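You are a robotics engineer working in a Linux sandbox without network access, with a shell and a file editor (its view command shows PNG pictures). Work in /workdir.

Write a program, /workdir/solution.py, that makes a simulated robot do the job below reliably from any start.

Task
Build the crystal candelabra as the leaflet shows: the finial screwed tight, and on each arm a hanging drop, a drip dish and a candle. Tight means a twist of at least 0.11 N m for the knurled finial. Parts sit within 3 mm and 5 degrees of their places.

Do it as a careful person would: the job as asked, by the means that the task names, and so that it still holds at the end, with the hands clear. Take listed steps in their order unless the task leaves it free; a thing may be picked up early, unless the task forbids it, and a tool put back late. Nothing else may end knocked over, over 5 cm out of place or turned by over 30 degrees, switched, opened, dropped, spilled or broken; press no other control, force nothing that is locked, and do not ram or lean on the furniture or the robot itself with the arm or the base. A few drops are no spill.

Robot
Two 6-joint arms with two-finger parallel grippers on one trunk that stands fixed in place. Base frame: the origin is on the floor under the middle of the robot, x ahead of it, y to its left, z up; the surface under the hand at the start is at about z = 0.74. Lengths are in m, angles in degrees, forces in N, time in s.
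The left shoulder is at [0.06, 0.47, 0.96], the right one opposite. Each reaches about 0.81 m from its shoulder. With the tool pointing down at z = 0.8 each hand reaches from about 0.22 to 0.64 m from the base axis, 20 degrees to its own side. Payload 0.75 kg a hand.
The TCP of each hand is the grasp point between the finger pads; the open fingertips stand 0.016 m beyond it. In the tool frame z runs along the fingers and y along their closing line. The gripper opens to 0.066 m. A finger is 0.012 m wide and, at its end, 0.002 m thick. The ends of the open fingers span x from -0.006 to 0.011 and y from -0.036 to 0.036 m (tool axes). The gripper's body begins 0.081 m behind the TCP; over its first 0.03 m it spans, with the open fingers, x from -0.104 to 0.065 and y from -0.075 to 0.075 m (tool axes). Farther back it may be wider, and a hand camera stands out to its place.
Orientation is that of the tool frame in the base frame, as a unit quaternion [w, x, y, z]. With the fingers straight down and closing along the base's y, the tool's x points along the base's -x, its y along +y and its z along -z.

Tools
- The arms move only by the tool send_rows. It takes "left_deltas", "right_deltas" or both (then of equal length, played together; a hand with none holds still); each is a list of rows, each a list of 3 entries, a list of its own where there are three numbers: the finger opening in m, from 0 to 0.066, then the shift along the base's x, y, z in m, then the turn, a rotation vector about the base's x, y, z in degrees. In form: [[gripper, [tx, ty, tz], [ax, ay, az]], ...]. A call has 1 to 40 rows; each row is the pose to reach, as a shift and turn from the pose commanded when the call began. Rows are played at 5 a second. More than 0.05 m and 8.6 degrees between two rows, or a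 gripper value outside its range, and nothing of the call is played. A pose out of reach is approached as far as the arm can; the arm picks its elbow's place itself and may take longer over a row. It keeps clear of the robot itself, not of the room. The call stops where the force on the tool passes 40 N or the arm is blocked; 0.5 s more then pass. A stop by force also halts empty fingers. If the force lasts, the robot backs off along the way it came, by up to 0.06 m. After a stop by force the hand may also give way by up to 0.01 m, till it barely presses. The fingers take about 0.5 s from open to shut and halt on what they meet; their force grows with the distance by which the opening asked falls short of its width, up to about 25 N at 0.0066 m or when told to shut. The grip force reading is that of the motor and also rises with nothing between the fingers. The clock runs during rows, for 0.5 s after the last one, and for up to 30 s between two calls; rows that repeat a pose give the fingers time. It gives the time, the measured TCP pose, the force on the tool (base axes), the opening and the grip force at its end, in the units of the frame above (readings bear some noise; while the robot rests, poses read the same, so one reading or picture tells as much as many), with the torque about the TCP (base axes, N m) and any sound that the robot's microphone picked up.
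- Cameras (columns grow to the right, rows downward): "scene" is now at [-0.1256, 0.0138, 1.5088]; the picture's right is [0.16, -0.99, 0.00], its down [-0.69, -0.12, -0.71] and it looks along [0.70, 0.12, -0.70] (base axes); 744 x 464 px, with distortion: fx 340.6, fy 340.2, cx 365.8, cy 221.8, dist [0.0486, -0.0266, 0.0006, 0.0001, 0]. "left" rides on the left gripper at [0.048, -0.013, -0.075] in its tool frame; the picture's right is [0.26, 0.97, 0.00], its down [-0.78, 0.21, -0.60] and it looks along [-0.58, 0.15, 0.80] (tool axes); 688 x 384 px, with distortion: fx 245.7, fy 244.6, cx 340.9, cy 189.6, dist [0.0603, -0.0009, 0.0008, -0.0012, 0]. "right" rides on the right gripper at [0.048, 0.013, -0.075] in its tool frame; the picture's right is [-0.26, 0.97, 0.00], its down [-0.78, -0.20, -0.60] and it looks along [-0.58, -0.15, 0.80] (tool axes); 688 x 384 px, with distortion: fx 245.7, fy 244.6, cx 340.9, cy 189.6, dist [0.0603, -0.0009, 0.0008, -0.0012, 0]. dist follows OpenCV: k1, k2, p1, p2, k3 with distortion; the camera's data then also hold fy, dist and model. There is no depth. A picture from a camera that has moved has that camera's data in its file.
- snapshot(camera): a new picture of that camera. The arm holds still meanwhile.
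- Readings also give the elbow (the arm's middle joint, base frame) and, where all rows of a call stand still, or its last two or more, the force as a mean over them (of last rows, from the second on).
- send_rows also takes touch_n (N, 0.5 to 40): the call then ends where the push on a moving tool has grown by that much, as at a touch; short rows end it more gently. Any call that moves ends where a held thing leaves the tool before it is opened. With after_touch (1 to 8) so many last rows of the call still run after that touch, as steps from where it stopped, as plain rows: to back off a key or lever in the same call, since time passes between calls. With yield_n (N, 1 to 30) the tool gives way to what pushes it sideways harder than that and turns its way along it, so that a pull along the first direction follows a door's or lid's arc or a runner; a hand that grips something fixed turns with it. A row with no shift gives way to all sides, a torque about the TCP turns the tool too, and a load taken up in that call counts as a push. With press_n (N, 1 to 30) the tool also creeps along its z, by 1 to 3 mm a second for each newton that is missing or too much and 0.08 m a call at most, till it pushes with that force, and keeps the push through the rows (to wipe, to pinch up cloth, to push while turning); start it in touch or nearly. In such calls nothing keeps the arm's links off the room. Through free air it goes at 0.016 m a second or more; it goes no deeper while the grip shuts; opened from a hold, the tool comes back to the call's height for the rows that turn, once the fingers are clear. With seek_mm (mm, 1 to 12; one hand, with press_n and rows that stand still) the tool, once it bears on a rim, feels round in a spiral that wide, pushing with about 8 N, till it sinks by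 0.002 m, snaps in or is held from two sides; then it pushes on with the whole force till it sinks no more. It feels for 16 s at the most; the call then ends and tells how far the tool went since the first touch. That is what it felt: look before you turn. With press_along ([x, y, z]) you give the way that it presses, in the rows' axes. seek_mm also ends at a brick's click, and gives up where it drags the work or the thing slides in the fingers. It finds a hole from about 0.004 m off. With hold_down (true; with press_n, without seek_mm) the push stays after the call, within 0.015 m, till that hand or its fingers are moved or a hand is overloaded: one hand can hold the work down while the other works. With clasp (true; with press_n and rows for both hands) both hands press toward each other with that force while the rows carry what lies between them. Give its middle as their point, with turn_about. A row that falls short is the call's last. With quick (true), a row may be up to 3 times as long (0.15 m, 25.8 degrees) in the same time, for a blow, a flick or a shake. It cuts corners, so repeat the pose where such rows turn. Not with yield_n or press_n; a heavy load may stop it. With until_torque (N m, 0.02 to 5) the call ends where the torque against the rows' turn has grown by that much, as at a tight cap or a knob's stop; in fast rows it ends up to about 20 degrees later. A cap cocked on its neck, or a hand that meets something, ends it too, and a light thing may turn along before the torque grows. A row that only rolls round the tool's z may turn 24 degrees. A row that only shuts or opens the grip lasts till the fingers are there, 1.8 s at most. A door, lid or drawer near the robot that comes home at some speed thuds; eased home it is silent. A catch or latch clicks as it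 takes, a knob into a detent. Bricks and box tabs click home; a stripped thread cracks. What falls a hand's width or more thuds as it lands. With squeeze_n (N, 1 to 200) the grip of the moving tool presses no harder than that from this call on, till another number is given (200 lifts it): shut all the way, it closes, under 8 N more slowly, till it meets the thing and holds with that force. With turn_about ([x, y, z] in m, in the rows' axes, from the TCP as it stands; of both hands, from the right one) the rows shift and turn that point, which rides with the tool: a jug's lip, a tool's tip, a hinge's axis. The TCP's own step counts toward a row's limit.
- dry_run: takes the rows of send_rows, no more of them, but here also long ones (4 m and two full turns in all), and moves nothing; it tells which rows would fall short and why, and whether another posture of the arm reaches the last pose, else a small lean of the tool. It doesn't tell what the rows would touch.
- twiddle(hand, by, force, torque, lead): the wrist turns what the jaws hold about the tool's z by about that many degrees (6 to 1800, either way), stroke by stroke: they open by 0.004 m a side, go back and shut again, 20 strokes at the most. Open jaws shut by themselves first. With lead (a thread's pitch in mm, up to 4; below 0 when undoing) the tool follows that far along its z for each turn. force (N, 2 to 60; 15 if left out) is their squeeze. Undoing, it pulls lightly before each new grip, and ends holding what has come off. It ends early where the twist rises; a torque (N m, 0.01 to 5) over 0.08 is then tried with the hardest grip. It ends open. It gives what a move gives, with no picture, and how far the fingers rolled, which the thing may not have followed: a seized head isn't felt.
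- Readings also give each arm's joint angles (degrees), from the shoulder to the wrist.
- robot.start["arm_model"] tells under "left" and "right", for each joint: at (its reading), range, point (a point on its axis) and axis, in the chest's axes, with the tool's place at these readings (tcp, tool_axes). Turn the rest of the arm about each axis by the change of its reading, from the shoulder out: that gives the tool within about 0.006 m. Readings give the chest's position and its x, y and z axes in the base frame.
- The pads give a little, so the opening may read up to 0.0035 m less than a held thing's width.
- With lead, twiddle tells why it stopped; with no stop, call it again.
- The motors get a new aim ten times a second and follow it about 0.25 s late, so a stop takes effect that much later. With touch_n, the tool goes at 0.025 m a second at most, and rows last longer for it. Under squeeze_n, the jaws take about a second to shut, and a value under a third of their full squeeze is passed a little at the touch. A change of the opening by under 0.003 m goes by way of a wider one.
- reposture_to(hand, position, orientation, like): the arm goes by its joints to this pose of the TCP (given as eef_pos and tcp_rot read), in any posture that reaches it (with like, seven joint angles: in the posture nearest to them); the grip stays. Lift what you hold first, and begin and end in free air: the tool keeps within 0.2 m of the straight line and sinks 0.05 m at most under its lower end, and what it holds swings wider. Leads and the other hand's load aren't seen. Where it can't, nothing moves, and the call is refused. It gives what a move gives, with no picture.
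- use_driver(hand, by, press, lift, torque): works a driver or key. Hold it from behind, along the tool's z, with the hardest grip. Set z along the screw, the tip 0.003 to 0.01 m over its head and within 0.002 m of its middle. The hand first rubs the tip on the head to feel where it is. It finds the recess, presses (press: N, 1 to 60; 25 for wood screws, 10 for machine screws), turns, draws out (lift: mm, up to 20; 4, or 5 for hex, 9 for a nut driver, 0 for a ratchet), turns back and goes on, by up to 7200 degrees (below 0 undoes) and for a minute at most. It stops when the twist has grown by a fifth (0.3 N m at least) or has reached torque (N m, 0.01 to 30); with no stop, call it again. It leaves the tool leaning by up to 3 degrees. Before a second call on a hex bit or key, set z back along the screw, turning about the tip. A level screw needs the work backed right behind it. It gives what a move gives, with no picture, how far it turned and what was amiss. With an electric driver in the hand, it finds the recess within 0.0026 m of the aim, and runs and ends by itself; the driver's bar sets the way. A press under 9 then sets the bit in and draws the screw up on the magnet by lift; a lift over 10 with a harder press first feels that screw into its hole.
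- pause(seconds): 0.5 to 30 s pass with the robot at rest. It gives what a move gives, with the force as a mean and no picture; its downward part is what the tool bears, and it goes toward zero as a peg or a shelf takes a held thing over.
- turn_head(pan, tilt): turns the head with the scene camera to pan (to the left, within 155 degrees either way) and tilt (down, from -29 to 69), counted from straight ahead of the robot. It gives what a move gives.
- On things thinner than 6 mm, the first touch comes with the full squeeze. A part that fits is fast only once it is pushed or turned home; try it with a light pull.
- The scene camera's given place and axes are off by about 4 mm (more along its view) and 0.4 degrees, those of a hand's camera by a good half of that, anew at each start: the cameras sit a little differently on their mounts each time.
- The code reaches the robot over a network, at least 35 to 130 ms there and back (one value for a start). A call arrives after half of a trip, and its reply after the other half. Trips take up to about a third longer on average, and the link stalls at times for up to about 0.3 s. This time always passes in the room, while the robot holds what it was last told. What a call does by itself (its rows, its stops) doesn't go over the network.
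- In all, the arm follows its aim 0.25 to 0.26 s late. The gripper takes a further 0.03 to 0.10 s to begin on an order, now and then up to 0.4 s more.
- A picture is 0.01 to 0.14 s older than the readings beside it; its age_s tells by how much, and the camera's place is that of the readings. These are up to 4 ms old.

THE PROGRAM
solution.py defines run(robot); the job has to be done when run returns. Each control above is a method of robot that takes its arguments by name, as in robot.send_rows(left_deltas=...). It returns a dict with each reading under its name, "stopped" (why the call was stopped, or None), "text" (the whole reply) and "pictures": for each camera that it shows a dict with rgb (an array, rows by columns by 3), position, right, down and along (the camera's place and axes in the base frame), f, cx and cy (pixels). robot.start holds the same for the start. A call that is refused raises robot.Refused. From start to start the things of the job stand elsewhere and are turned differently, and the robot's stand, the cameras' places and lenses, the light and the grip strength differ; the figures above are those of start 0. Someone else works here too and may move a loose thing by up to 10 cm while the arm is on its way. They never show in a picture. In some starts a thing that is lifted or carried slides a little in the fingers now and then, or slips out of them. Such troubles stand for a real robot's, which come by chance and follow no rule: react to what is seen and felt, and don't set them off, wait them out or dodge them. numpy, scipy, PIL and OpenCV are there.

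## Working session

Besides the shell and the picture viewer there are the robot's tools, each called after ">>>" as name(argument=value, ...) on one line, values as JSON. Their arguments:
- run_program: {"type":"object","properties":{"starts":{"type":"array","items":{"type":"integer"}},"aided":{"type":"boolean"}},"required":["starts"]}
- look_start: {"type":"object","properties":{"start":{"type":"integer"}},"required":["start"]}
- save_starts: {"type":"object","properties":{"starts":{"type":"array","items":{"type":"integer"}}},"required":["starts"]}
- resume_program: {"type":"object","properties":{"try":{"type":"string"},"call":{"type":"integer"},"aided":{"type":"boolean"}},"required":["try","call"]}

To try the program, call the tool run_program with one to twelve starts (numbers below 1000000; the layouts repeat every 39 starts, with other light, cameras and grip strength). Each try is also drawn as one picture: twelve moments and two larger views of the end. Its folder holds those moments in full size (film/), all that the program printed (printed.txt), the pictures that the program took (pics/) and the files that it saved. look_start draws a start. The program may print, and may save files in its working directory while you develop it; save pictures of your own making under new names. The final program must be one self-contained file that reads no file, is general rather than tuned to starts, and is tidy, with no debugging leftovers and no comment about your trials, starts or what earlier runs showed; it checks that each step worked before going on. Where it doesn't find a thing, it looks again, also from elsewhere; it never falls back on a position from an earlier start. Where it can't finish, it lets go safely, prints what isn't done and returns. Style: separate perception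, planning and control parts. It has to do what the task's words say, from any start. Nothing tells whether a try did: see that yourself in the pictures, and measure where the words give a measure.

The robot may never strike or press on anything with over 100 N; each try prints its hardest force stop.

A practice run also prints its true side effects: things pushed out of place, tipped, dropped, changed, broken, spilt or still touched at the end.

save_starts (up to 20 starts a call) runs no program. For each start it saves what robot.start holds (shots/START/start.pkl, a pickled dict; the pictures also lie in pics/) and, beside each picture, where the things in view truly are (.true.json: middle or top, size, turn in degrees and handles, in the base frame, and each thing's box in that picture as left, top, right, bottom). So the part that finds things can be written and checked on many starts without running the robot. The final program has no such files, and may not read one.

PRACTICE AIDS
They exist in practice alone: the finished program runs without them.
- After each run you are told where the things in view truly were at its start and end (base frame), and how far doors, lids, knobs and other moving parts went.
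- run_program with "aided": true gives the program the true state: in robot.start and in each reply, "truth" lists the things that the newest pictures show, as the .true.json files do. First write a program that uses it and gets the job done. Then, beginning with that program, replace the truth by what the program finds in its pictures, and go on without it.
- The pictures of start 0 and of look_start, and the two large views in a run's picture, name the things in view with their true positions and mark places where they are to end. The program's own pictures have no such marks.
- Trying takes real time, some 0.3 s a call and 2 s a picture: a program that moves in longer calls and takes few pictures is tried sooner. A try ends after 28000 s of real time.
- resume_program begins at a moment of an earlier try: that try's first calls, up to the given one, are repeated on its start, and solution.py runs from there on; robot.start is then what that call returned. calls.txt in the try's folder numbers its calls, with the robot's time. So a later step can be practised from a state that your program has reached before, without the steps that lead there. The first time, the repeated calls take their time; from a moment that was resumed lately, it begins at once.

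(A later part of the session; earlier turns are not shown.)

```bash
cd /workdir; export OMP_NUM_THREADS=1 OPENBLAS_NUM_THREADS=1; awk -F'[][]' '$2>=375 && $2<=470' runs/023_start59/log.txt | grep -v "slide err\|checkpoint" | cut -c1-190 | head -120; cat dev/wt.py
```

```text
[375] > close_in right drop14 <right c4.2 w15 h0.0 lean30 tool30 at[0.327, -0.257, 0.837]> cpu88
[376]   look right CB8:94(1.3,0) dish23:82(2.5,1) drop15:96(1.1,1) cand18:81 dish22:90(2.2,0) cand16:82 drop14:100
[378]   look right CB8:94 dish23:92(2.9,1) cand18:74 dish22:88 drop14:98
[380]   grip 0.0 -> 13.9 26.1
[382]   look right CB8:96 dish23:82(1.0,0) drop15:98 dish22:93(3.1,0) cand16:88(1.1,0) drop14:79(2.7,3)
[382] > pass_on right <left c2.4 w18 h0.0 lean75 tool55 at[0.355, 0.11, 1.015]>  cpu89
[384]   look right arm19:82(1.3,0) arm11:82 AB9:81 fini24:99 colu20:88(2.2,0) stan10:75 drop14:85(1.1,2)
[385] > close_in left drop14 <left c2.4 w18 h0.0 lean75 tool58 at[0.354, 0.111, 1.013]> cpu91
[386]   look left arm19:89 arm12:84 stan10:100 colu20:94(2.1,0) arm11:86 fini24:86(3.2,0) drop13:100 drop14:79(3.3,3)
[388]   look left arm12:86 arm19:82 CB8:86 colu20:93(2.0,0) arm11:72 stan10:90 drop13:88 fini24:85(1.2,0) drop14:88(1.6,1)
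[390]   grip 0.0 -> 16.8 26.0
[392]   grip 31.9 -> 31.7 0.2
[394]   look left arm12:90 arm19:89 CB8:90 colu20:93(2.1,0) arm11:83 stan10:87 drop13:100 fini24:100(1.8,0) drop14:95(1.5,1)
[395]   look right arm19:83(1.9,0) arm11:80 AB9:78 fini24:98(2.1,0) colu20:86(2.7,0) stan10:96 drop14:95(1.5,1)
[396] > put left <left c0.5 w18 h0.0 lean75 tool76 at[0.342, 0.224, 0.839]> cpu92
[397]   witness 156 dist 0.17 way 85 own 154
[399]   look left stan10:62 dish21:98(2.5,0) arm11:95 arm12:87 drop14:95(0.5,0)
[400]   look right arm11:89 AB9:78 !stan10:45/c43/s0/n62 arm19:74 colu20:99(2.0,0) fini24:98(2.3,0) drop14:97(2.7,2)
[400]   WATCH drop14  offset [29.0, -1.9, 6.7] depth -13.6 tilt [-0.3, -0.1, 0.0]
[402]   look left stan10:64 dish21:99(1.4,0) arm11:94 arm12:92 drop14:94(0.2,0)
[403]   look right arm11:87 AB9:68 !stan10:44/c43/s0/n62 arm19:78 colu20:99(1.9,0) fini24:95(2.2,0) drop14:100(2.6,1)
[403]   WATCH drop14  offset [19.9, -0.7, 6.7] depth -4.5 tilt [0.3, -0.1, 0.0]
[404]   press err [-0.5, -0.3, -0.9] 0.7deg F [-7.5, 0.9, 4.7]
[405]   look left stan10:64 dish21:99(2.1,1) drop13:91 !arm12:90/c24/s0/n29 drop14:83(0.1,1) arm11:88
[406]   look right AB9:70 stan10:51 arm19:78 colu20:99(2.0,0) fini24:95(2.7,0) arm11:88 drop14:89(1.9,1)
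[406]   WATCH drop14  offset [15.2, 0.3, 5.3] depth 0.2 tilt [0.5, -0.4, 0.0]
[409]   look left stan10:67 arm11:92 dish21:97(2.3,0) !arm12:77/c30/s0/n30 drop14:92(1.2,1)
[410]   look right arm11:89 AB9:71 stan10:51 arm19:74 colu20:99(1.9,0) fini24:95(2.1,0) drop14:100(2.2,1)
[410]   WATCH drop14  offset [19.6, 0.1, 3.6] depth -4.2 tilt [-0.2, 0.3, 0.0]
[411]   press err [-0.1, 0.2, -1.5] 0.4deg F [-10.3, 0.9, 4.3]
[412]   look left stan10:61 dish21:98(2.9,0) arm12:89 drop14:90(1.5,1) arm11:90
[413]   look right AB9:68 stan10:52 arm19:76 colu20:99(1.9,0) fini24:95(2.2,0) arm11:80 drop14:92(2.0,1)
[413]   WATCH drop14  offset [15.4, 0.1, 5.1] depth -0.0 tilt [0.2, -0.3, 0.0]
[416]   look left stan10:73 arm11:84 dish21:98(3.1,0) drop13:73 arm12:85 drop14:90(0.4,0)
[417]   look right arm11:86 AB9:69 stan10:51 arm19:76 colu20:99(2.0,0) fini24:93(1.9,0) drop14:100(1.8,1)
[417]   WATCH drop14  offset [19.0, 0.4, 4.1] depth -3.6 tilt [-0.4, 0.4, 0.0]
[418]   press err [-0.4, -0.7, -0.5] 0.5deg F [-10.4, 1.3, 4.1]
[419]   look left stan10:71 dish21:98(3.0,0) arm12:89 drop14:86(0.2,1) arm11:93
[420]   look right AB9:67 stan10:49 arm19:76 colu20:99(2.0,0) fini24:89(1.9,0) arm11:85 drop14:97(1.9,1)
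[420]   WATCH drop14  offset [14.7, 0.6, 6.1] depth 0.7 tilt [0.1, -0.4, 0.0]
[423]   look left stan10:66 dish21:98(2.9,0) arm11:94 arm12:87 drop13:94 drop14:94(0.4,0)
[424]   look right arm11:87 AB9:64 stan10:47 arm19:82 colu20:99(2.0,0) fini24:93(1.9,0) drop14:100(1.7,1)
[424]   WATCH drop14  offset [19.3, 0.3, 3.9] depth -3.9 tilt [-0.0, 0.3, 0.0]
[425]   press err [1.0, -0.4, -0.1] 0.8deg F [-9.2, 1.9, 3.3]
[426]   look left stan10:67 dish21:98(2.6,0) drop13:92 arm12:97 arm19:100 drop14:92(0.2,1) arm11:86
[427]   look right AB9:67 stan10:51 arm19:76 colu20:99(2.1,0) fini24:93(1.8,0) arm11:85 drop14:93(2.1,0)
[427]   WATCH drop14  offset [14.2, -0.9, 6.5] depth 1.2 tilt [0.3, -0.6, 0.0]
[430]   look left stan10:64 arm11:89 dish21:98(3.6,0) arm12:88 drop13:89(2.3,0) arm19:100 drop14:96(0.5,0)
[431]   look right arm11:87 AB9:68 stan10:51 arm19:80 colu20:99(2.0,0) fini24:93(1.9,0) drop14:100(1.8,0)
[431]   WATCH drop14  offset [20.2, 0.3, 3.8] depth -4.8 tilt [-0.1, 0.4, 0.0]
[432]   press err [1.2, -1.0, -0.5] 0.6deg F [-9.5, 1.8, 5.2]
[433]   look left stan10:63 dish21:98(2.6,0) arm12:91 drop13:100(1.6,0) arm19:100 drop14:90(0.2,1) arm11:87
[434]   look right AB9:62 !stan10:49/c50/s1/n59 arm19:75 colu20:99(1.9,0) fini24:93(2.2,0) arm11:84 drop14:96(2.5,0)
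[434]   WATCH drop14  offset [13.6, -0.4, 6.1] depth 1.8 tilt [0.1, -0.5, 0.0]
[434] SETBACK the drop does not find its opening
[436] > find_stand_again stan10 cpu100
[437]   look scene AB9:91 CB8:97 arm12:80(1.7,0) !dish22:45/c40/s0/n102 arm11:77 stan10:82 arm19:79(2.0,0) dish23:74(1.1,0) fini24:78(2.5,0) cand18:91(1.1,0) drop13:86(3.3,0) cand16:94(2.0,0
[441]   look scene CB8:95(1.2,0) AB9:97 arm11:78 arm12:79(2.1,0) stan10:77(1.3,0) dish21:80(7.6,0) dish22:93(5.8,0) dish23:83(3.6,0) arm19:75(1.9,0) fini24:82(3.1,0) drop13:86(3.0,0) cand18:
[441]   look scene CB8:95(1.2,0) AB9:97 arm11:79(2.1,1) arm12:77(4.7,1) stan10:79(1.6,0) dish21:80(7.4,0) dish22:93(6.1,0) dish23:83(3.0,0) arm19:77(2.4,0) fini24:82(3.6,0) drop13:86(2.5,0) 
[441] stand at [412.0, 89.3] goal [412.0, 89.3]
[441] > put left <left c0.9 w18 h0.0 lean75 tool75 at[0.56, 0.095, 0.838]> cpu106
[442]   witness 155 dist 0.22 way 124 own 114
[444]   look left CB8:96(1.2,0) cand16:60(2.3,0) drop14:81(3.6,6)
[445]   look right arm19:73(1.2,0) stan10:100 drop14:100(3.4,1)
[445]   WATCH drop14  offset [29.0, -5.7, 2.5] depth -13.6 tilt [6.5, 1.4, 0.0]
[447]   look left arm19:91 cand16:81(3.3,0) drop14:88(0.3,1)
[448]   look right arm19:74 stan10:100 drop14:98(0.8,2)
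[448]   WATCH drop14  offset [19.7, -0.5, 5.0] depth -4.3 tilt [0.1, 0.4, 0.0]
[450]   press err [-2.3, -1.2, 1.4] 0.6deg F [14.0, -7.8, -10.5]
[451]   look left cand16:95(2.0,0) drop14:93(0.4,0) arm19:90
[452]   look right stan10:100 arm19:73 drop14:97(1.8,2)
[452]   WATCH drop14  offset [12.9, -0.9, 7.7] depth 2.5 tilt [0.1, -0.1, 0.0]
[452] > insert left drop14 cpu108
[453]   press err [1.0, 0.3, 1.1] 0.3deg F [14.7, -4.6, -9.8]
[454]   look left cand16:96(1.2,0) arm19:93 drop14:97(0.1,0)
[455]   look right stan10:100 arm19:77 drop14:95(2.1,1)
[455]   WATCH drop14  offset [0.9, 0.4, 7.2] depth 14.5 tilt [-0.0, -0.1, 0.0]
[455] > hang left drop14 cpu108
[456]   press err [0.1, 0.1, -1.5] 0.1deg F [-13.3, 4.7, 6.7]
[457]   look left cand16:96(2.4,0) CB8:100 drop14:94(0.5,1) arm19:95
[458]   look right stan10:100 arm19:79 drop14:78(0.9,1)
[458]   WATCH drop14  offset [0.1, 0.3, -1.5] depth 15.3 tilt [0.0, 0.0, 0.0]
[458] > leave left drop14 cpu109
[460]   grip 34.8 -> 34.4 0.2
[462]   look left arm19:94 cand16:90 stan10:100 drop14:86(2.0,2)
[463]   look right arm19:75 stan10:100 drop14:81(1.6,2)
[463]   seated? drop14 [-0.1, -0.3, -0.6] lean 1.3 misses 0 True
[463] > take ['drop15']  cpu109
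[465] > close_in right drop15 <right c4.7 w15 h0.0 lean30 tool30 at[0.328, -0.337, 0.837]> cpu110
[466]   look right CB8:98(1.3,0) dish23:81 dish22:79(3.2,0) cand18:94 drop15:93(1.1,1)
[468]   look right CB8:100 dish23:90 dish22:82(2.5,0) drop15:95(1.0,1)
"""python dev/wt.py RUN KIND [FROM TO]: believed (WATCH) against true offsets of a part from its seat"""
import sys,re; sys.path.insert(0,'/workdir/dev')
from lib import *
def true_offset(truth,kind):
    T=lambda n:[t for t in truth if n in t['name'] and 'board' not in t['name']]
    bases=[truth_frame(t)[1] for t in T('stand' if kind in (COLUMN,FINIAL,ARM) else 'scroll arm')]
    seats=[b@s for b in bases for s in (SOCKETS if kind is ARM else [SEATS[kind]])]
    mid=np.array([0,0,.061]) if kind is CANDLE else kind.mesh.middle
    return [(apply(inverse(s),np.array(t['centre']))-mid,t['tilt'],np.array(t['centre'])) for t in T(kind.name) for s in seats]
def report(d,kind,a=0,b=9999):
    C=load_calls(d); base=C[0][1].get('count',0); side='left'
    for l in open(f'/workdir/runs/{d}/log.txt'):
        m=re.match(r'\[(\d+)\]',l)
        if not m or not a<=int(m[1])<=b: continue
        i=int(m[1]); key=kind.name[:4]
        if '> put' in l or '> mend' in l: side='right' if 'right' in l else 'left'; head=l
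        if re.search(r'WATCH '+key,l):
            if head: print(head.rstrip()[:120]); head=None
            o=C[i-base][2]; j=i
            while C[j-base][0]=='snapshot': j-=1
            p=np.array(C[j-base][2][side+'_eef_pos'])
            c=[x for x in true_offset(o.get('truth') or [],kind) if length(x[2]-p)<0.11]
            t=min(c,key=lambda x:length(x[0])) if c else None
            print(l.rstrip().replace('  WATCH ','').replace(', ',','),'| true', (t[0]*1e3).round().astype(int).tolist() if t else None, t and t[1])
        elif 'SETBACK' in l and kind.name in l or 'seated? '+key in l and i<C.__len__()-30: print(l.rstrip()[:110])
if __name__=='__main__':
    report(sys.argv[1],globals()[sys.argv[2]],*map(int,sys.argv[3:]))
```

```bash
cd /workdir; export OMP_NUM_THREADS=1 OPENBLAS_NUM_THREADS=1; python dev/wt.py 023_start59 DROP 390 800 | cut -c1-150; 
```

```text
[396] > put left <left c0.5 w18 h0.0 lean75 tool76 at[0.342, 0.224, 0.839]> cpu92
[400] drop14  offset [29.0,-1.9,6.7] depth -13.6 tilt [-0.3,-0.1,0.0] | true [28, -2, 7] 2
[403] drop14  offset [19.9,-0.7,6.7] depth -4.5 tilt [0.3,-0.1,0.0] | true [19, -1, 7] 2
[406] drop14  offset [15.2,0.3,5.3] depth 0.2 tilt [0.5,-0.4,0.0] | true [15, 1, 6] 1
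[410] drop14  offset [19.6,0.1,3.6] depth -4.2 tilt [-0.2,0.3,0.0] | true [20, 0, 4] 2
[413] drop14  offset [15.4,0.1,5.1] depth -0.0 tilt [0.2,-0.3,0.0] | true [15, 1, 6] 1
[417] drop14  offset [19.0,0.4,4.1] depth -3.6 tilt [-0.4,0.4,0.0] | true [19, 1, 5] 2
[420] drop14  offset [14.7,0.6,6.1] depth 0.7 tilt [0.1,-0.4,0.0] | true [15, 1, 7] 1
[424] drop14  offset [19.3,0.3,3.9] depth -3.9 tilt [-0.0,0.3,0.0] | true [19, -1, 5] 2
[427] drop14  offset [14.2,-0.9,6.5] depth 1.2 tilt [0.3,-0.6,0.0] | true [14, 0, 8] 1
[431] drop14  offset [20.2,0.3,3.8] depth -4.8 tilt [-0.1,0.4,0.0] | true [21, 0, 5] 2
[434] drop14  offset [13.6,-0.4,6.1] depth 1.8 tilt [0.1,-0.5,0.0] | true [14, 0, 7] 1
[434] SETBACK the drop does not find its opening
[441] > put left <left c0.9 w18 h0.0 lean75 tool75 at[0.56, 0.095, 0.838]> cpu106
[445] drop14  offset [29.0,-5.7,2.5] depth -13.6 tilt [6.5,1.4,0.0] | true [28, -5, 2] 7
[448] drop14  offset [19.7,-0.5,5.0] depth -4.3 tilt [0.1,0.4,0.0] | true [19, -1, 6] 3
[452] drop14  offset [12.9,-0.9,7.7] depth 2.5 tilt [0.1,-0.1,0.0] | true [13, -2, 9] 2
[455] drop14  offset [0.9,0.4,7.2] depth 14.5 tilt [-0.0,-0.1,0.0] | true [1, -1, 8] 2
[458] drop14  offset [0.1,0.3,-1.5] depth 15.3 tilt [0.0,0.0,0.0] | true [0, -1, -1] 2
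[463]   seated? drop14 [-0.1, -0.3, -0.6] lean 1.3 misses 0 True
[490] > put left <left c1.0 w18 h0.0 lean74 tool74 at[0.342, 0.224, 0.838]> cpu113
[494] drop15  offset [27.5,-0.9,6.1] depth -12.1 tilt [-0.0,0.4,0.0] | true [27, -1, 7] 2
[497] drop15  offset [19.9,-0.6,5.4] depth -4.5 tilt [0.2,-0.2,0.0] | true [20, 0, 6] 2
[500] drop15  offset [14.6,0.3,5.5] depth 0.8 tilt [0.3,-0.2,0.0] | true [14, 1, 7] 2
[504] drop15  offset [19.9,1.0,3.5] depth -4.5 tilt [-0.1,0.3,0.0] | true [19, 2, 4] 2
[507] drop15  offset [15.1,-0.2,5.4] depth 0.3 tilt [0.1,-0.3,0.0] | true [15, 0, 6] 2
[511] drop15  offset [20.6,1.1,3.5] depth -5.2 tilt [-0.1,0.3,0.0] | true [20, 1, 4] 2
[514] drop15  offset [13.8,-0.4,5.2] depth 1.6 tilt [0.1,-0.4,0.0] | true [13, -1, 6] 2
[518] drop15  offset [19.6,0.1,3.0] depth -4.2 tilt [-0.3,0.5,0.0] | true [19, -1, 4] 2
[521] drop15  offset [14.3,0.1,5.4] depth 1.1 tilt [0.1,-0.3,0.0] | true [15, 0, 6] 2
[525] drop15  offset [20.0,1.2,4.1] depth -4.6 tilt [-0.4,0.5,0.0] | true [20, 0, 5] 2
[528] drop15  offset [14.2,-0.3,6.1] depth 1.2 tilt [-0.1,-0.7,0.0] | true [14, -1, 7] 1
[528] SETBACK the drop does not find its opening
[535] > put left <left c1.5 w18 h0.0 lean73 tool74 at[0.343, 0.226, 0.837]> cpu127
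[541] drop15  offset [25.6,3.9,3.0] depth -10.2 tilt [-5.5,-2.0,0.0] | true [26, 1, 4] 5
[544] drop15  offset [19.9,-0.2,5.4] depth -4.5 tilt [-0.1,0.1,0.0] | true [20, -1, 6] 2
[547] drop15  offset [14.6,-0.5,5.2] depth 0.8 tilt [0.1,-0.4,0.0] | true [14, -1, 6] 1
[551] drop15  offset [20.0,-0.1,3.6] depth -4.6 tilt [-0.4,0.3,0.0] | true [20, -1, 4] 2
[554] drop15  offset [14.9,-0.2,5.6] depth 0.5 tilt [-0.0,-0.5,0.0] | true [16, -1, 6] 1
[558] drop15  offset [19.1,-0.5,4.3] depth -3.7 tilt [-0.4,0.4,0.0] | true [19, -1, 5] 2
[561] drop15  offset [14.7,0.2,5.6] depth 0.7 tilt [0.2,-0.6,0.0] | true [15, 0, 6] 1
[565] drop15  offset [18.8,-0.0,4.8] depth -3.4 tilt [-0.3,0.3,0.0] | true [19, -1, 5] 2
[568] drop15  offset [14.5,0.4,6.3] depth 0.9 tilt [-0.1,-0.3,0.0] | true [15, 0, 7] 1
[572] drop15  offset [19.9,-0.3,4.6] depth -4.5 tilt [-0.5,0.3,0.0] | true [20, -1, 5] 2
[575] drop15  offset [13.6,-0.6,3.0] depth 1.8 tilt [0.0,-0.1,0.0] | true [14, -1, 4] 1
[575] SETBACK the drop does not find its opening
[582] > put left <left c2.6 w18 h0.0 lean79 tool79 at[0.345, 0.226, 0.839]> cpu142
[587] drop15  offset [28.2,-1.8,3.4] depth -12.8 tilt [-0.3,0.2,0.0] | true [28, -2, 4] 2
[590] drop15  offset [20.0,-0.2,4.9] depth -4.6 tilt [0.0,-0.1,0.0] | true [20, -1, 6] 1
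[593] drop15  offset [14.7,-0.1,5.8] depth 0.7 tilt [0.0,-0.6,0.0] | true [15, 0, 7] 1
[597] drop15  offset [19.8,0.6,3.5] depth -4.4 tilt [-0.2,0.3,0.0] | true [20, 0, 4] 2
[600] drop15  offset [14.7,0.3,6.0] depth 0.7 tilt [-0.1,-0.2,0.0] | true [15, 0, 7] 1
[604] drop15  offset [19.8,0.4,4.8] depth -4.4 tilt [-0.5,0.2,0.0] | true [19, -1, 5] 2
[607] drop15  offset [15.0,-0.3,5.2] depth 0.4 tilt [0.3,-0.3,0.0] | true [15, 0, 6] 1
[611] drop15  offset [19.7,0.1,4.5] depth -4.3 tilt [-0.2,0.4,0.0] | true [20, 0, 5] 2
[614] drop15  offset [15.6,0.7,6.3] depth -0.2 tilt [0.1,-0.4,0.0] | true [15, 1, 7] 1
[618] drop15  offset [20.5,-0.2,4.9] depth -5.1 tilt [-0.3,0.1,0.0] | true [21, 0, 5] 2
[621] drop15  offset [14.2,-0.8,6.0] depth 1.2 tilt [-0.2,-0.5,0.0] | true [14, -1, 7] 1
[621] SETBACK the drop does not find its opening
[623] > put left <left c2.9 w18 h0.0 lean79 tool79 at[0.344, 0.225, 0.839]> cpu150
[628] drop15  offset [27.6,0.1,4.5] depth -12.2 tilt [-0.3,0.1,0.0] | true [27, -1, 5] 2
[631] drop15  offset [19.7,-0.6,4.7] depth -4.3 tilt [-0.0,-0.0,0.0] | true [20, -1, 5] 2
[634] drop15  offset [14.0,0.1,5.6] depth 1.4 tilt [0.1,-0.3,0.0] | true [14, 0, 6] 1
[638] drop15  offset [19.3,0.5,3.8] depth -3.9 tilt [-0.2,0.2,0.0] | true [19, -1, 4] 2
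[641] drop15  offset [14.6,0.4,4.8] depth 0.8 tilt [0.3,-0.5,0.0] | true [15, 0, 6] 1
[645] drop15  offset [19.7,0.5,2.4] depth -4.3 tilt [-0.1,0.3,0.0] | true [19, -1, 3] 2
[648] drop15  offset [14.4,-0.7,6.2] depth 1.0 tilt [0.1,-0.4,0.0] | true [14, 0, 7] 1
[652] drop15  offset [19.3,0.3,3.6] depth -3.9 tilt [0.8,-0.4,0.0] | true [20, 2, 3] 2
[655] drop15  offset [15.4,1.0,3.8] depth 0.0 tilt [-0.7,0.2,0.0] | true [15, 0, 5] 2
[659] drop15  offset [20.1,0.2,4.0] depth -4.7 tilt [-0.3,0.0,0.0] | true [20, -1, 5] 1
[662] drop15  offset [14.8,-1.0,6.6] depth 0.6 tilt [0.2,-0.4,0.0] | true [15, 0, 8] 1
[662] SETBACK the drop does not find its opening
[664] > put left <left c3.4 w18 h0.0 lean79 tool79 at[0.344, 0.225, 0.841]> cpu160
[669] drop15  offset [28.2,1.1,4.3] depth -12.8 tilt [-0.6,0.3,0.0] | true [28, 0, 5] 2
[672] drop15  offset [20.5,-0.6,6.0] depth -5.1 tilt [0.3,-0.1,0.0] | true [21, 0, 7] 2
[675] drop15  offset [15.5,0.5,4.5] depth -0.1 tilt [0.3,-0.3,0.0] | true [16, 0, 5] 2
[679] drop15  offset [20.2,0.8,3.4] depth -4.8 tilt [-0.3,0.6,0.0] | true [20, 2, 5] 2
[682] drop15  offset [15.8,0.1,5.2] depth -0.4 tilt [0.0,-0.2,0.0] | true [16, 1, 7] 1
[686] drop15  offset [20.4,-0.5,4.4] depth -5.0 tilt [0.6,-0.4,0.0] | true [21, 1, 4] 2
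[689] drop15  offset [15.4,1.0,4.9] depth 0.0 tilt [-0.2,-0.0,0.0] | true [15, 0, 5] 2
[693] drop15  offset [20.6,1.2,3.5] depth -5.2 tilt [-0.3,0.1,0.0] | true [21, 0, 4] 2
[696] drop15  offset [15.7,-1.4,6.3] depth -0.3 tilt [0.2,-0.4,0.0] | true [16, -2, 7] 1
[700] drop15  offset [19.9,-0.7,5.0] depth -4.5 tilt [-0.3,0.4,0.0] | true [20, -1, 6] 2
[703] drop15  offset [14.5,0.2,6.1] depth 0.9 tilt [0.0,-0.3,0.0] | true [15, 1, 7] 1
[703] SETBACK the drop does not find its opening
[741] > put left <left c3.4 w18 h0.0 lean60 tool61 at[0.342, 0.225, 0.838]> cpu182
[745] drop15  offset [27.4,-1.6,3.6] depth -12.0 tilt [-0.4,0.5,0.0] | true [27, -1, 5] 2
[748] drop15  offset [18.6,-1.0,7.6] depth -3.2 tilt [0.1,0.2,0.0] | true [18, -1, 9] 2
[751] drop15  offset [16.5,-0.6,5.0] depth -1.1 tilt [0.1,-0.4,0.0] | true [16, -2, 6] 1
[755] drop15  offset [20.1,-1.2,4.4] depth -4.7 tilt [-0.3,0.5,0.0] | true [20, -2, 5] 2
[758] drop15  offset [15.3,0.2,6.8] depth 0.1 tilt [0.3,-0.4,0.0] | true [15, 0, 8] 2
[762] drop15  offset [20.6,0.0,4.5] depth -5.2 tilt [0.0,0.3,0.0] | true [20, -1, 5] 2
[765] drop15  offset [15.1,0.7,6.2] depth 0.3 tilt [0.2,-0.5,0.0] | true [15, 0, 7] 1
[769] drop15  offset [20.0,-0.6,4.7] depth -4.6 tilt [-0.4,0.4,0.0] | true [20, -1, 5] 2
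[772] drop15  offset [15.7,-0.1,6.6] depth -0.3 tilt [0.1,-0.4,0.0] | true [15, -1, 7] 1
[776] drop15  offset [20.7,-0.4,5.0] depth -5.3 tilt [-0.1,0.3,0.0] | true [20, 0, 6] 2
[779] drop15  offset [15.4,0.5,6.6] depth -0.0 tilt [-0.0,-0.5,0.0] | true [16, 0, 7] 1
[779] SETBACK the drop does not find its opening
[785] > put left <left c3.9 w18 h0.0 lean59 tool61 at[0.342, 0.225, 0.837]> cpu199
[790] drop15  offset [27.5,-0.2,4.4] depth -12.1 tilt [-2.6,-1.2,0.0] | true [27, -1, 5] 2
[793] drop15  offset [20.1,0.3,5.3] depth -4.7 tilt [0.0,-0.1,0.0] | true [20, 0, 6] 2
[796] drop15  offset [15.0,0.5,5.8] depth 0.4 tilt [0.6,0.1,0.0] | true [15, 1, 7] 2
[800] drop15  offset [20.3,0.3,4.2] depth -4.9 tilt [-0.1,0.3,0.0] | true [20, 0, 5] 3
```

```bash
cd /workdir; cat src/60_control.py; grep -n "DROP\|WAYS_IN\|TIPS" src/20_models.py src/50_planning.py
```

```text
# ======================================================================================================================
# Control
# ======================================================================================================================


class Setback(Exception):
    """A step did not work out; the job looks again and tries anew."""


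def tool_reading(reply, side):
    return pose(reply[f"{side}_eef_pos"], Rotation.from_quat(np.roll(reply[f"{side}_tcp_rot"], -1)).as_matrix())


def posture_reading(reply, side):
    return joints_for(side, tool_reading(reply, side))[0], reply[f"{side}_opening"]


class Hand:
    """Moves one arm along joint paths and to precise frames, and works its gripper."""

    def __init__(self, rig, side):
        self.rig, self.side, self.limb = rig, side, rig.world.limbs[side]
        self.command, self.opening = self.limb.joints, WIDE_OPEN
        self.grasp, self.width = None, 0.0  # how the fingers last shut on something, and their opening then
        self.troubles = 0  # setbacks with what they hold
        start = rig.robot.start
        rig.world.mount_camera(side, inverse(tool_reading(start, side)) @ given_frame(start["pictures"][side]))

    @property
    def load(self):
        return self.rig.world.held_by(self.limb)

    def aim(self, joints, directions=0):
        """The command at which the joints come to rest here, when they arrive in these directions."""
        return joints + lead(self.side, joints, directions, self.load.kind.weight if self.load else 0)

    def play(self, commands, **options):
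        """Sends joint commands as rows; returns why the robot stopped, or None."""
        frames, reason = list(forward(self.side, np.array(commands))), None
        while frames and reason is None:
            origin, rows = forward(self.side, self.command), []
            while frames and len(rows) < 40 and (not rows or length(rows[-1][2]) < 140):
                step = difference(frames.pop(0), origin)
                rows.append([float(self.opening), step[:3].tolist(), np.degrees(step[3:]).tolist()])
            reply = self.rig.call("send_rows", **{f"{self.side}_deltas": rows}, **options)
            self.command, reason = commands[-len(frames) - 1], reply["stopped"]
            if reason is not None or "commanded pose is now" in reply["text"]:
                self.jump(self.aim(self.limb.joints))
        return reason

    def jump(self, joints):
        """Goes through free air by an absolute command, after which the command is known for sure."""
        tool, self.command = forward(self.side, joints), self.limb.joints
        self.rig.call("reposture_to", hand=self.side, position=tool[:3, 3].tolist(), like=np.insert(joints, 2, 0).tolist(),
                      orientation=np.roll(Rotation.from_matrix(tool[:3, :3]).as_quat(), 1).tolist())
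        self.command = joints

    def drive(self, commands):
        reason = self.play(commands)
        if reason is not None:
            raise Setback(f"the {self.side} arm stopped: {reason}")

    def follow(self, path, pace=0.035):
        """Leads the joints through the postures, at most pace metres a row, allowing for their friction."""
        last, commands, directions = self.limb.joints, [self.command], np.zeros(6)
        for goal in path:
            way = np.where(np.abs(goal - last) > 0.01, np.sign(goal - last), directions)
            if (way != directions).any():
                commands += between(self.side, commands[-1], self.aim(last, 0.8 * way), 0.04)
            commands += between(self.side, self.aim(last, way), self.aim(goal, way), pace)
            last, directions = goal, way
        self.drive(commands[1:] + commands[-1:] * 2 + [self.aim(last)])

    def postures(self, tools):
        """The postures that take the true tool through these close-lying frames."""
        path, room = self.limb.joints_for(np.array(tools))
        if room.min() < -3.5 or np.abs(np.diff(np.r_[[self.limb.joints], path], axis=0)).max() > 30:
            raise Setback(f"the {self.side} arm cannot reach along the line")
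        return path

    def slide(self, tool, pace=0.008):
        """Moves the true tool along a straight line to this frame."""
        start = self.limb.frame
        step = difference(tool, start)
        count = 1 + int(max(length(step[:3]) / 0.016, length(step[3:]) / 0.1))
        self.follow(self.postures([nudged(start, step * k / count) for k in range(1, count + 1)]), pace)

    def miss(self, tool, point=PAD):
        """How far a point of the tool is from where it would be with the tool at that frame."""
        return apply(self.limb.frame, point) - apply(tool, point)

    def settle(self, tool, tolerance, point=PAD, loose=np.zeros(3)):
        """Brings a point of the tool to its place; errors along the loose direction count less."""
        for _ in range(2):
            error = self.miss(tool, point)
            if length(error - 0.7 * loose * (error @ loose)) < tolerance and length(difference(self.limb.frame, tool)[3:]) < 0.014:
                return
            self.slide(tool)

    def press(self, tools, point, forces):
        """Leads the tool through close-lying frames while a point of its load pushes with a force at each."""
        path = self.postures([turned_about(tool, rotation(np.cross(tool[:3, :3] @ (point - PAD), force) / PAD_STIFFNESS),
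                                           apply(tool, PAD)) for tool, force in zip(tools, forces)])
        strains = np.array([strain(self.side, joints, point, force) for joints, force in zip(path, forces)])
        ways = np.clip(np.gradient(np.r_[[self.limb.joints], path + strains], axis=0)[1:] / 0.04, -1, 1)
        commands = [self.aim(joints, way) + extra for joints, way, extra in zip(path, ways, strains)]
        steps = zip([self.command] + commands, commands + commands[-1:])
        self.drive([row for start, goal in steps for row in between(self.side, start, goal, 0.02)])

    def haul(self, tool, force):
        """Draws a heavy thing toward this tool frame, with a force to spare for its friction; True if the arm stopped."""
        goal = self.postures([tool])[0]
        command = self.aim(goal, np.clip((goal - self.limb.joints) / 0.3, -1, 1)) + strain(self.side, goal, PAD, force)
        return self.play(between(self.side, self.command, command, 0.007)) is not None

    def roll(self, degrees, pace=8, **options):
        """Turns the wrist alone, clockwise as the hand sees it; returns why it stopped early, or None."""
        turns = np.linspace(0, degrees * handedness(self.side), int(abs(degrees) / pace) + 2)[1:]
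        return self.play(list(self.command + np.outer(turns, np.eye(6)[5])), **options)

    def rest(self):
        """Takes the pull off the joints, so that nothing springs when the fingers open."""
        self.play(between(self.side, self.command, self.aim(self.limb.joints), 0.02))

    def grip(self, opening, **options):
        self.opening = opening
        self.play([self.command] * 2, **options)


def between(side, start, goal, pace):
    """Postures from start to goal, so close that the tool moves at most pace metres and 6 degrees between two."""
    frames = forward(side, np.linspace(start, goal, 9))
    steps = np.array([difference(b, a) for a, b in zip(frames, frames[1:])])
    rows = 8 * max(np.linalg.norm(steps[:, :3], axis=1).max() / pace, np.linalg.norm(steps[:, 3:], axis=1).max() / 0.1,
                   np.abs(goal - start).max() / 80)
    return list(np.linspace(start, goal, int(np.ceil(rows)) + 1)[1:]) or [goal]


class Rig:
    """The robot's calls, with every reading passed on to the world estimate."""

    def __init__(self, robot):
        self.robot = robot
        self.world = World({side: posture_reading(robot.start, side) for side in SIDES})
        self.hands = {side: Hand(self, side) for side in SIDES}

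    def call(self, name, **arguments):
        try:
            reply = getattr(self.robot, name)(**arguments)
        except self.robot.Refused as refusal:
            raise Setback(f"the robot refused a move ({refusal})") from refusal
        self.world.set_postures({side: posture_reading(reply, side) for side in SIDES})
        return reply

    def picture(self, camera):
        data = self.robot.snapshot(camera=camera)["pictures"][camera]
        if camera not in self.world.cameras:
            self.world.mount_camera(camera, given_frame(data))
        return Picture(camera, data, self.world.postures())
src/20_models.py:209:DROP = Kind("drop", Mesh(
src/20_models.py:225:PARTS = (COLUMN, FINIAL, ARM, DROP, DISH, CANDLE)
src/20_models.py:227:           DROP: [pose((x, -0.11, 0.014)) for x in (-0.08, 0, 0.08)],
src/20_models.py:232:SEATS = {COLUMN: pose((0, 0, 0.119)), FINIAL: pose((0, 0, 0.2316)), DROP: pose((0.1242, 0, -0.045)),
src/20_models.py:236:WAYS_IN = {kind: np.array(way) * MM for kind, way in {
src/20_models.py:238:    DROP: [(15.4, 0, 6.3), (0, 0, 6.3)], DISH: [(0, 0, 25.9), (0, 0, 0)], CANDLE: [(0, 0, 22.6), (0, 0, 0)]}.items()}
src/20_models.py:241:TIPS = {kind: np.zeros(3) for kind in PARTS} | {ARM: -0.019 * Z, DROP: 0.058 * Z}  # what meets the counterpart first
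src/20_models.py:248:            + [(kind, arm @ SEATS[kind]) for kind in (DROP, DISH, CANDLE) for arm in arms])
src/20_models.py:252:    first, last = WAYS_IN[kind]
src/20_models.py:258:    return WAYS_IN[kind][0] - distance * way_in(kind)
src/50_planning.py:76:        return apply(error, TIPS[self.kind]) - TIPS[self.kind], angle_between(error[:3, 2], Z)
src/50_planning.py:86:        return length(offset) > length(WAYS_IN[self.kind][0]) + 0.006 or lean > 35
src/50_planning.py:105:        return apply(self.body.local, TIPS[self.body.kind])
src/50_planning.py:113:        tip = TIPS[self.body.kind]
src/50_planning.py:118:        return self.seat.frame[:3, :3] @ (self.offset - WAYS_IN[self.body.kind][0])
src/50_planning.py:128:        return (self.beyond - self.depth * self.way) * (1, 1, 0.4 if self.body.kind is DROP else 1)
src/50_planning.py:324:        tips = apply(camera @ inverse(np.array([grasp.frame for grasp in grasps])), TIPS[kind][None])[:, 0]
src/50_planning.py:330:                shifted(tools, seat.frame[:3, :3] @ offset) for offset in (short_of(kind, WAITING), WAYS_IN[kind].mean(0))]
src/50_planning.py:433:        return total + sum(cost(kind, socket @ SEATS[kind]) for kind in (DROP, DISH) for socket in SOCKETS)
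src/50_planning.py:447:        drops = apply(stand.frame @ np.array(SOCKETS) @ SEATS[DROP] @ pose(short_of(DROP, WAITING)), DROP.shell)
src/50_planning.py:634:        marks = kind.core[np.argsort(np.linalg.norm(kind.core - TIPS[kind], axis=1))[:40:4]]
```

```bash
cd /workdir; export OMP_NUM_THREADS=1 OPENBLAS_NUM_THREADS=1; python dev/wt.py 023_start25 ARM 250 900 | cut -c1-130 | head -90
```

```text
[250] > put left <left c0.3 w28 h0.0 lean30 tool30 at[0.311, 0.042, 0.914]> cpu51
[255] arm11  offset [-0.2,2.3,35.1] depth -15.3 tilt [0.5,-0.1,-0.2] | true [-1, 3, 34] 1
[258] arm11  offset [-1.5,1.5,26.0] depth -6.2 tilt [0.3,0.1,-0.0] | true [-2, 2, 25] 0
[262] arm11  offset [0.2,-0.1,15.1] depth 4.7 tilt [1.3,-1.3,-0.6] | true [-1, -2, 16] 2
[265] arm11  offset [0.3,-0.7,4.2] depth 15.6 tilt [0.0,-1.2,0.1] | true [-1, -1, 5] 1
[268] arm11  offset [0.6,0.1,-0.2] depth 20.0 tilt [0.2,-1.1,0.1] | true [0, 0, 0] 0
[273]   seated? arm11 [0.4, -0.2, 0.2] lean 0.6 misses 0 True
[283] > put left <left c1.1 w28 h0.0 lean15 tool14 at[0.426, 0.185, 0.915]> cpu61
[288] arm13  offset [3.2,-10.4,28.7] depth -8.9 tilt [0.7,-2.6,8.2] | true [1, 0, 32] 0
[291] arm13  offset [-1.6,10.8,25.5] depth -5.7 tilt [-0.6,2.2,-8.0] | true [0, 1, 23] 2
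[295] arm13  offset [2.5,-10.5,12.6] depth 7.2 tilt [-0.1,-3.2,8.4] | true [-1, 1, 16] 1
[299] arm13  offset [-1.0,3.9,24.5] depth -4.7 tilt [0.3,0.6,-2.7] | true [0, 1, 23] 2
[303] arm13  offset [0.8,10.7,20.0] depth -0.2 tilt [-0.3,0.1,-5.2] | true [1, 5, 20] 0
[307] arm13  offset [2.0,-10.3,22.3] depth -2.5 tilt [0.8,-1.2,7.7] | true [1, -1, 23] 0
[311] arm13  offset [0.7,9.4,19.9] depth -0.1 tilt [0.5,-0.4,-7.7] | true [1, 0, 20] 0
[315] arm13  offset [1.5,-10.3,21.9] depth -2.1 tilt [0.3,-0.8,7.5] | true [2, 0, 22] 0
[319] arm13  offset [0.1,8.2,20.0] depth -0.2 tilt [0.3,-0.6,-7.4] | true [0, -1, 20] 1
[323] arm13  offset [2.4,-10.0,21.6] depth -1.8 tilt [0.6,-1.3,7.0] | true [2, 0, 23] 1
[327] arm13  offset [1.0,7.9,20.0] depth -0.2 tilt [1.0,-0.7,-6.8] | true [1, -1, 21] 1
[327] SETBACK the arm does not find its opening
[328] > put left <left c3.0 w28 h0.0 lean13 tool12 at[0.426, 0.185, 0.914]> cpu68
[333] arm13  offset [3.4,-11.5,27.7] depth -7.9 tilt [0.8,-2.4,7.9] | true [2, -1, 30] 1
[336] arm13  offset [-0.7,9.1,23.3] depth -3.5 tilt [-0.7,1.2,-7.8] | true [1, 0, 22] 1
[340] arm13  offset [1.8,-10.9,12.5] depth 7.3 tilt [-0.7,-2.9,7.9] | true [0, 0, 16] 2
[344] arm13  offset [-0.9,10.6,24.3] depth -4.5 tilt [-0.3,1.4,-7.8] | true [0, 1, 22] 2
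[348] arm13  offset [2.6,-11.3,13.0] depth 6.8 tilt [-2.6,-3.6,8.9] | true [-1, 2, 17] 4
[352] arm13  offset [-0.9,11.3,26.3] depth -6.5 tilt [-1.0,2.0,-8.4] | true [1, 3, 24] 2
[356] arm13  offset [3.5,-11.3,11.3] depth 8.5 tilt [-2.6,-4.7,9.3] | true [-1, 3, 16] 4
[360] arm13  offset [-1.4,11.0,27.0] depth -7.2 tilt [-1.0,2.6,-8.4] | true [1, 2, 24] 3
[364] arm13  offset [3.6,-10.8,9.7] depth 10.1 tilt [-1.6,-5.2,8.8] | true [-1, 2, 15] 4
[368] arm13  offset [-2.6,10.9,27.6] depth -7.8 tilt [-1.2,3.1,-8.0] | true [0, 2, 24] 3
[372] arm13  offset [3.8,-10.3,9.6] depth 10.2 tilt [-1.6,-5.9,8.9] | true [-2, 3, 16] 4
[372] SETBACK the arm does not find its opening
[406] > put left <left c1.5 w28 h0.0 lean30 tool30 at[0.421, 0.186, 0.911]> cpu81
[410] arm13  offset [-6.5,-13.2,39.5] depth -19.7 tilt [0.3,4.6,8.5] | true [-1, -2, 33] 0
[413] arm13  offset [4.7,7.9,20.4] depth -0.6 tilt [-0.4,-4.2,-7.7] | true [2, 0, 25] 4
[417] arm13  offset [-5.2,-12.2,22.2] depth -2.4 tilt [-2.0,3.8,9.4] | true [0, 2, 16] 3
[420] arm13  offset [-8.2,-13.6,24.4] depth -4.6 tilt [-0.8,2.0,9.8] | true [-2, 0, 20] 6
[424] arm13  offset [-2.7,-0.6,19.7] depth 0.1 tilt [-16.6,1.9,-3.7] | true [2, 7, 16] 17
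[428] arm13  offset [0.7,-11.8,22.1] depth -2.3 tilt [-0.6,-1.3,8.3] | true [2, 1, 23] 3
[428] SETBACK the left arm cannot reach along the line
[464] > put left <left c2.0 w28 h0.0 lean30 tool30 at[0.42, 0.186, 0.911]> cpu95
[469] arm13  offset [-5.9,-13.1,39.3] depth -19.5 tilt [0.4,5.0,8.4] | true [0, -2, 32] 0
[472] arm13  offset [4.9,8.3,20.2] depth -0.4 tilt [-1.3,-4.5,-8.7] | true [3, 0, 25] 4
[476] arm13  offset [-4.6,-11.1,25.6] depth -5.8 tilt [0.3,4.3,9.3] | true [1, 2, 19] 1
[479] arm13  offset [5.9,4.7,20.5] depth -0.7 tilt [-5.1,-4.4,-8.7] | true [3, -1, 25] 6
[483] arm13  offset [-0.6,-7.1,25.4] depth -5.6 tilt [0.8,4.0,9.5] | true [5, 6, 20] 1
[486] arm13  offset [4.2,0.1,21.6] depth -1.8 tilt [-1.0,-3.1,-2.5] | true [4, 0, 25] 4
[490] arm13  offset [-3.0,-8.4,30.9] depth -11.1 tilt [2.1,6.0,10.6] | true [5, 6, 22] 2
[493] arm13  offset [0.5,6.6,23.6] depth -3.8 tilt [-7.4,-3.0,-12.3] | true [1, -1, 26] 9
[497] arm13  offset [8.2,12.2,19.3] depth 0.5 tilt [-1.4,-2.3,-7.4] | true [7, 4, 22] 2
[501] arm13  offset [0.7,-11.6,24.0] depth -4.2 tilt [0.3,-0.4,8.2] | true [3, 0, 24] 3
[505] arm13  offset [-1.7,-16.6,24.5] depth -4.7 tilt [-2.5,1.7,7.8] | true [2, 0, 22] 3
[505] SETBACK the arm does not find its opening
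[506] > put left <left c2.4 w28 h0.0 lean20 tool20 at[0.422, 0.187, 0.912]> cpu104
[511] arm13  offset [-0.1,-0.8,32.7] depth -12.9 tilt [-0.0,-0.0,-0.4] | true [6, 3, 32] 7
[514] arm13  offset [-7.0,-12.0,33.3] depth -13.5 tilt [2.7,5.8,10.5] | true [6, 4, 24] 7
[518] arm13  offset [-6.0,-16.3,27.0] depth -7.2 tilt [-2.7,6.1,10.1] | true [15, 8, 13] 15
[521] arm13 MISSESMISSES offset [-0.4,1.2,23.1] depth -3.3 tilt [0.0,0.1,-0.4] | true [19, 8, 19] 20
[524] SETBACK the arm does not show in the fingers
[557] > put left <left c3.0 w28 h0.0 lean30 tool31 at[0.42, 0.186, 0.911]> cpu124
[562] arm12  offset [-6.6,-12.5,39.7] depth -19.9 tilt [0.6,4.9,8.8] | true [0, -1, 33] 1
[565] arm12  offset [6.1,9.0,20.4] depth -0.6 tilt [-1.4,-4.5,-8.9] | true [4, 0, 25] 4
[569] arm12  offset [-4.4,-11.4,24.3] depth -4.5 tilt [-0.6,3.8,9.1] | true [1, 2, 18] 1
[572] arm12  offset [5.7,5.3,20.4] depth -0.6 tilt [-3.8,-3.5,-7.7] | true [4, -1, 24] 5
[576] arm12  offset [1.1,-6.8,25.1] depth -5.3 tilt [2.2,3.6,9.4] | true [6, 4, 20] 1
[579] arm12  offset [4.6,1.5,21.2] depth -1.4 tilt [-1.6,-3.4,-3.9] | true [4, 0, 25] 4
[583] arm12  offset [7.0,13.0,19.2] depth 0.6 tilt [2.5,-1.8,-4.5] | true [6, 6, 21] 3
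[587] arm12  offset [-6.2,-13.3,33.4] depth -13.6 tilt [-0.1,5.4,8.8] | true [1, -1, 25] 1
[591] arm12  offset [-4.1,-17.7,31.8] depth -12.0 tilt [-1.5,4.2,8.4] | true [3, -3, 25] 4
[594] arm12  offset [5.8,9.5,24.1] depth -4.3 tilt [-4.6,-6.3,-13.5] | true [5, -1, 31] 10
[598] arm12  offset [9.3,10.0,17.5] depth 2.3 tilt [-0.7,-3.5,-4.6] | true [8, 6, 21] 2
[598] SETBACK the arm does not find its opening
[599] > put left <left c3.6 w28 h0.0 lean26 tool26 at[0.421, 0.187, 0.91]> cpu132
[604] arm12  offset [-1.8,-12.8,36.3] depth -16.5 tilt [-0.4,2.3,8.6] | true [3, 0, 32] 2
[607] arm12  offset [2.5,2.8,23.3] depth -3.5 tilt [-1.3,-2.2,-4.6] | true [3, 0, 25] 4
[611] arm12  offset [4.5,5.4,20.0] depth -0.2 tilt [0.6,-2.5,-3.4] | true [3, 1, 23] 2
[615] arm12  offset [-4.2,-13.5,30.3] depth -10.5 tilt [0.8,3.6,8.4] | true [1, -3, 25] 0
[619] arm12  offset [2.5,1.5,20.6] depth -0.8 tilt [-0.4,-3.3,-3.9] | true [1, -2, 24] 4
[623] arm12  offset [1.6,5.0,22.9] depth -3.1 tilt [-0.9,-1.5,-5.1] | true [2, 0, 25] 1
[627] arm12  offset [-3.6,-11.4,16.4] depth 3.4 tilt [-0.4,0.8,8.1] | true [0, 0, 15] 2
[631] arm12  offset [5.0,7.8,20.0] depth -0.2 tilt [-1.3,-3.4,-7.9] | true [4, 0, 24] 3
[635] arm12  offset [-1.5,-6.9,24.2] depth -4.4 tilt [1.9,2.7,9.0] | true [3, 5, 21] 2
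[638] arm12  offset [5.9,10.4,19.7] depth 0.1 tilt [-0.6,-4.0,-8.8] | true [3, 1, 24] 4
[642] arm12  offset [0.1,-6.8,26.3] depth -6.5 tilt [2.2,3.2,10.0] | true [6, 5, 21] 1
[642] SETBACK the arm does not find its opening
[643] > put left <left c4.0 w28 h0.0 lean29 tool30 at[0.421, 0.188, 0.909]> cpu140
[648] arm12  offset [7.4,4.5,26.1] depth -6.3 tilt [-3.5,-5.2,-7.4] | true [5, -1, 32] 6
[651] arm12  offset [1.8,4.5,23.5] depth -3.7 tilt [0.0,-0.5,-3.4] | true [2, 1, 24] 0
[655] arm12  offset [-4.2,-12.1,24.4] depth -4.6 tilt [-1.2,3.2,9.6] | true [0, 1, 19] 3
```

```bash
cd /workdir; export OMP_NUM_THREADS=1 OPENBLAS_NUM_THREADS=1; python dev/wt.py 023_start9 ARM 250 330 | cut -c1-130 | head -30;  python dev/wt.py 023_start3 ARM 220 310 | cut -c1-130 | head -30; sed -n 55,135p src/50_planning.py
```

```text
[259] > put left <left c0.3 w28 h0.0 lean30 tool30 at[0.364, 0.224, 0.915]> cpu64
[263] arm19  offset [-0.7,-0.6,32.6] depth -12.8 tilt [0.1,0.0,-0.1] | true [-2, 0, 32] 0
[266] arm19  offset [-0.2,-0.8,24.8] depth -5.0 tilt [-0.2,0.1,0.1] | true [-1, -1, 24] 0
[269] arm19  offset [-0.1,3.6,17.0] depth 2.8 tilt [3.1,-0.6,-0.7] | true [-1, 1, 17] 2
[273] arm19  offset [1.6,-4.3,22.2] depth -2.4 tilt [-3.9,-1.0,0.8] | true [0, -1, 23] 4
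[277] arm19  offset [-0.4,4.4,17.2] depth 2.6 tilt [6.3,-0.3,-0.9] | true [0, 0, 17] 1
[281] arm19  offset [1.4,-4.5,21.7] depth -1.9 tilt [-6.0,-1.1,1.1] | true [0, 1, 22] 7
[285] arm19  offset [-0.3,4.6,15.7] depth 4.1 tilt [7.5,-0.7,-0.6] | true [-2, 0, 16] 2
[289] arm19  offset [1.7,-4.5,21.9] depth -2.1 tilt [-7.0,-1.2,0.3] | true [1, 1, 22] 8
[293] arm19  offset [-0.4,5.6,17.3] depth 2.5 tilt [7.4,-0.2,-1.2] | true [-1, -1, 17] 1
[297] arm19  offset [1.3,-5.7,20.7] depth -0.9 tilt [-5.9,-1.7,0.8] | true [0, 0, 22] 6
[301] arm19  offset [4.8,-4.3,20.3] depth -0.5 tilt [-1.7,-0.4,-0.6] | true [4, -4, 20] 2
[301] SETBACK the arm does not find its opening
[302] > put left <left c0.8 w28 h0.0 lean32 tool32 at[0.315, 0.048, 0.915]> cpu71
[308] arm19  offset [1.9,2.5,33.8] depth -14.0 tilt [0.3,-1.6,-0.3] | true [2, 1, 34] 1
[311] arm19  offset [0.5,0.7,24.6] depth -4.8 tilt [0.3,-0.3,0.1] | true [1, 1, 24] 0
[314] arm19  offset [0.2,-0.7,15.6] depth 4.2 tilt [0.1,-1.5,0.4] | true [0, -1, 16] 2
[317] arm19  offset [0.3,-0.6,7.3] depth 12.5 tilt [-0.1,-0.8,0.3] | true [0, 0, 7] 1
[320] arm19  offset [0.8,0.7,-0.3] depth 20.1 tilt [0.0,-1.0,-0.2] | true [0, 0, 0] 0
[325]   seated? arm19 [0.4, 0.0, 0.3] lean 0.7 misses 0 True
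    kind: Kind
    base: Body
    local: np.ndarray
    part: Body = None  # what was put there
    done: bool = False  # whether it has been seen to sit right
    mendings: int = 0
    penalty: float = 0.0

    @property
    def frame(self):
        return self.base.frame @ self.local

    @property
    def rest(self):
        """Where the part lies on the base once it is let go."""
        return self.local @ DROOP if self.kind is ARM else self.local

    @property
    def misfit(self):
        """How far the part's leading end is from its place, and by how many degrees the part leans."""
        error = inverse(self.rest) @ self.part.local
        return apply(error, TIPS[self.kind]) - TIPS[self.kind], angle_between(error[:3, 2], Z)

    @property
    def filled(self):
        offset, lean = self.misfit
        return length(offset) < 0.004 and offset @ way_in(self.kind) > -0.0022 and lean < 5

    @property
    def empty(self):
        offset, lean = self.misfit
        return length(offset) > length(WAYS_IN[self.kind][0]) + 0.006 or lean > 35


class Placing:
    """A held part on its way into a seat, as both are now believed to be."""

    def __init__(self, body, seat, tool):
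        self.body, self.seat = body, seat
        self.witness = None  # the free hand, once it watches from the side
        turn = (inverse(seat.frame) @ tool @ body.local)[:3, :3]
        self.spin = pose(turn=aligning(turn[:, 2], Z) @ turn if body.kind.round else np.eye(3))

    def tool(self, offset):
        """The tool frame that puts the part at this offset from its seat."""
        return self.seat.frame @ pose(offset) @ self.spin @ inverse(self.body.local)

    @property
    def tip(self):
        """The part's leading end in the tool frame."""
        return apply(self.body.local, TIPS[self.body.kind])

    @property
    def way(self):
        return self.seat.frame[:3, :3] @ way_in(self.body.kind)

    @property
    def offset(self):
        tip = TIPS[self.body.kind]
        return apply(inverse(self.seat.frame) @ self.body.frame, tip) - tip

    @property
    def beyond(self):
        return self.seat.frame[:3, :3] @ (self.offset - WAYS_IN[self.body.kind][0])

    @property
    def depth(self):
        """How far the leading end has gone into its opening."""
        return self.beyond @ self.way

    @property
    def aside(self):
        """How far it is off its way in; a drop's stem may pass the fork at any height."""
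        return (self.beyond - self.depth * self.way) * (1, 1, 0.4 if self.body.kind is DROP else 1)

    @property
    def entered(self):
        leeway = 0.002 if self.body.kind is FINIAL else 0.003 + np.clip(self.depth - 0.003, 0, 0.005)
        return length(self.aside) < leeway and self.depth > 0.002

Traceback (most recent call last):
  File "/workdir/dev/wt.py", line 27, in <module>
    report(sys.argv[1],globals()[sys.argv[2]],*map(int,sys.argv[3:]))
    ~~~~~~^^^^^^^^^^^^^^^^^^^^^^^^^^^^^^^^^^^^^^^^^^^^^^^^^^^^^^^^^^^
  File "/workdir/dev/wt.py", line 18, in report
    if head: print(head.rstrip()[:120]); head=None
       ^^^^
UnboundLocalError: cannot access local variable 'head' where it is not associated with a value
```

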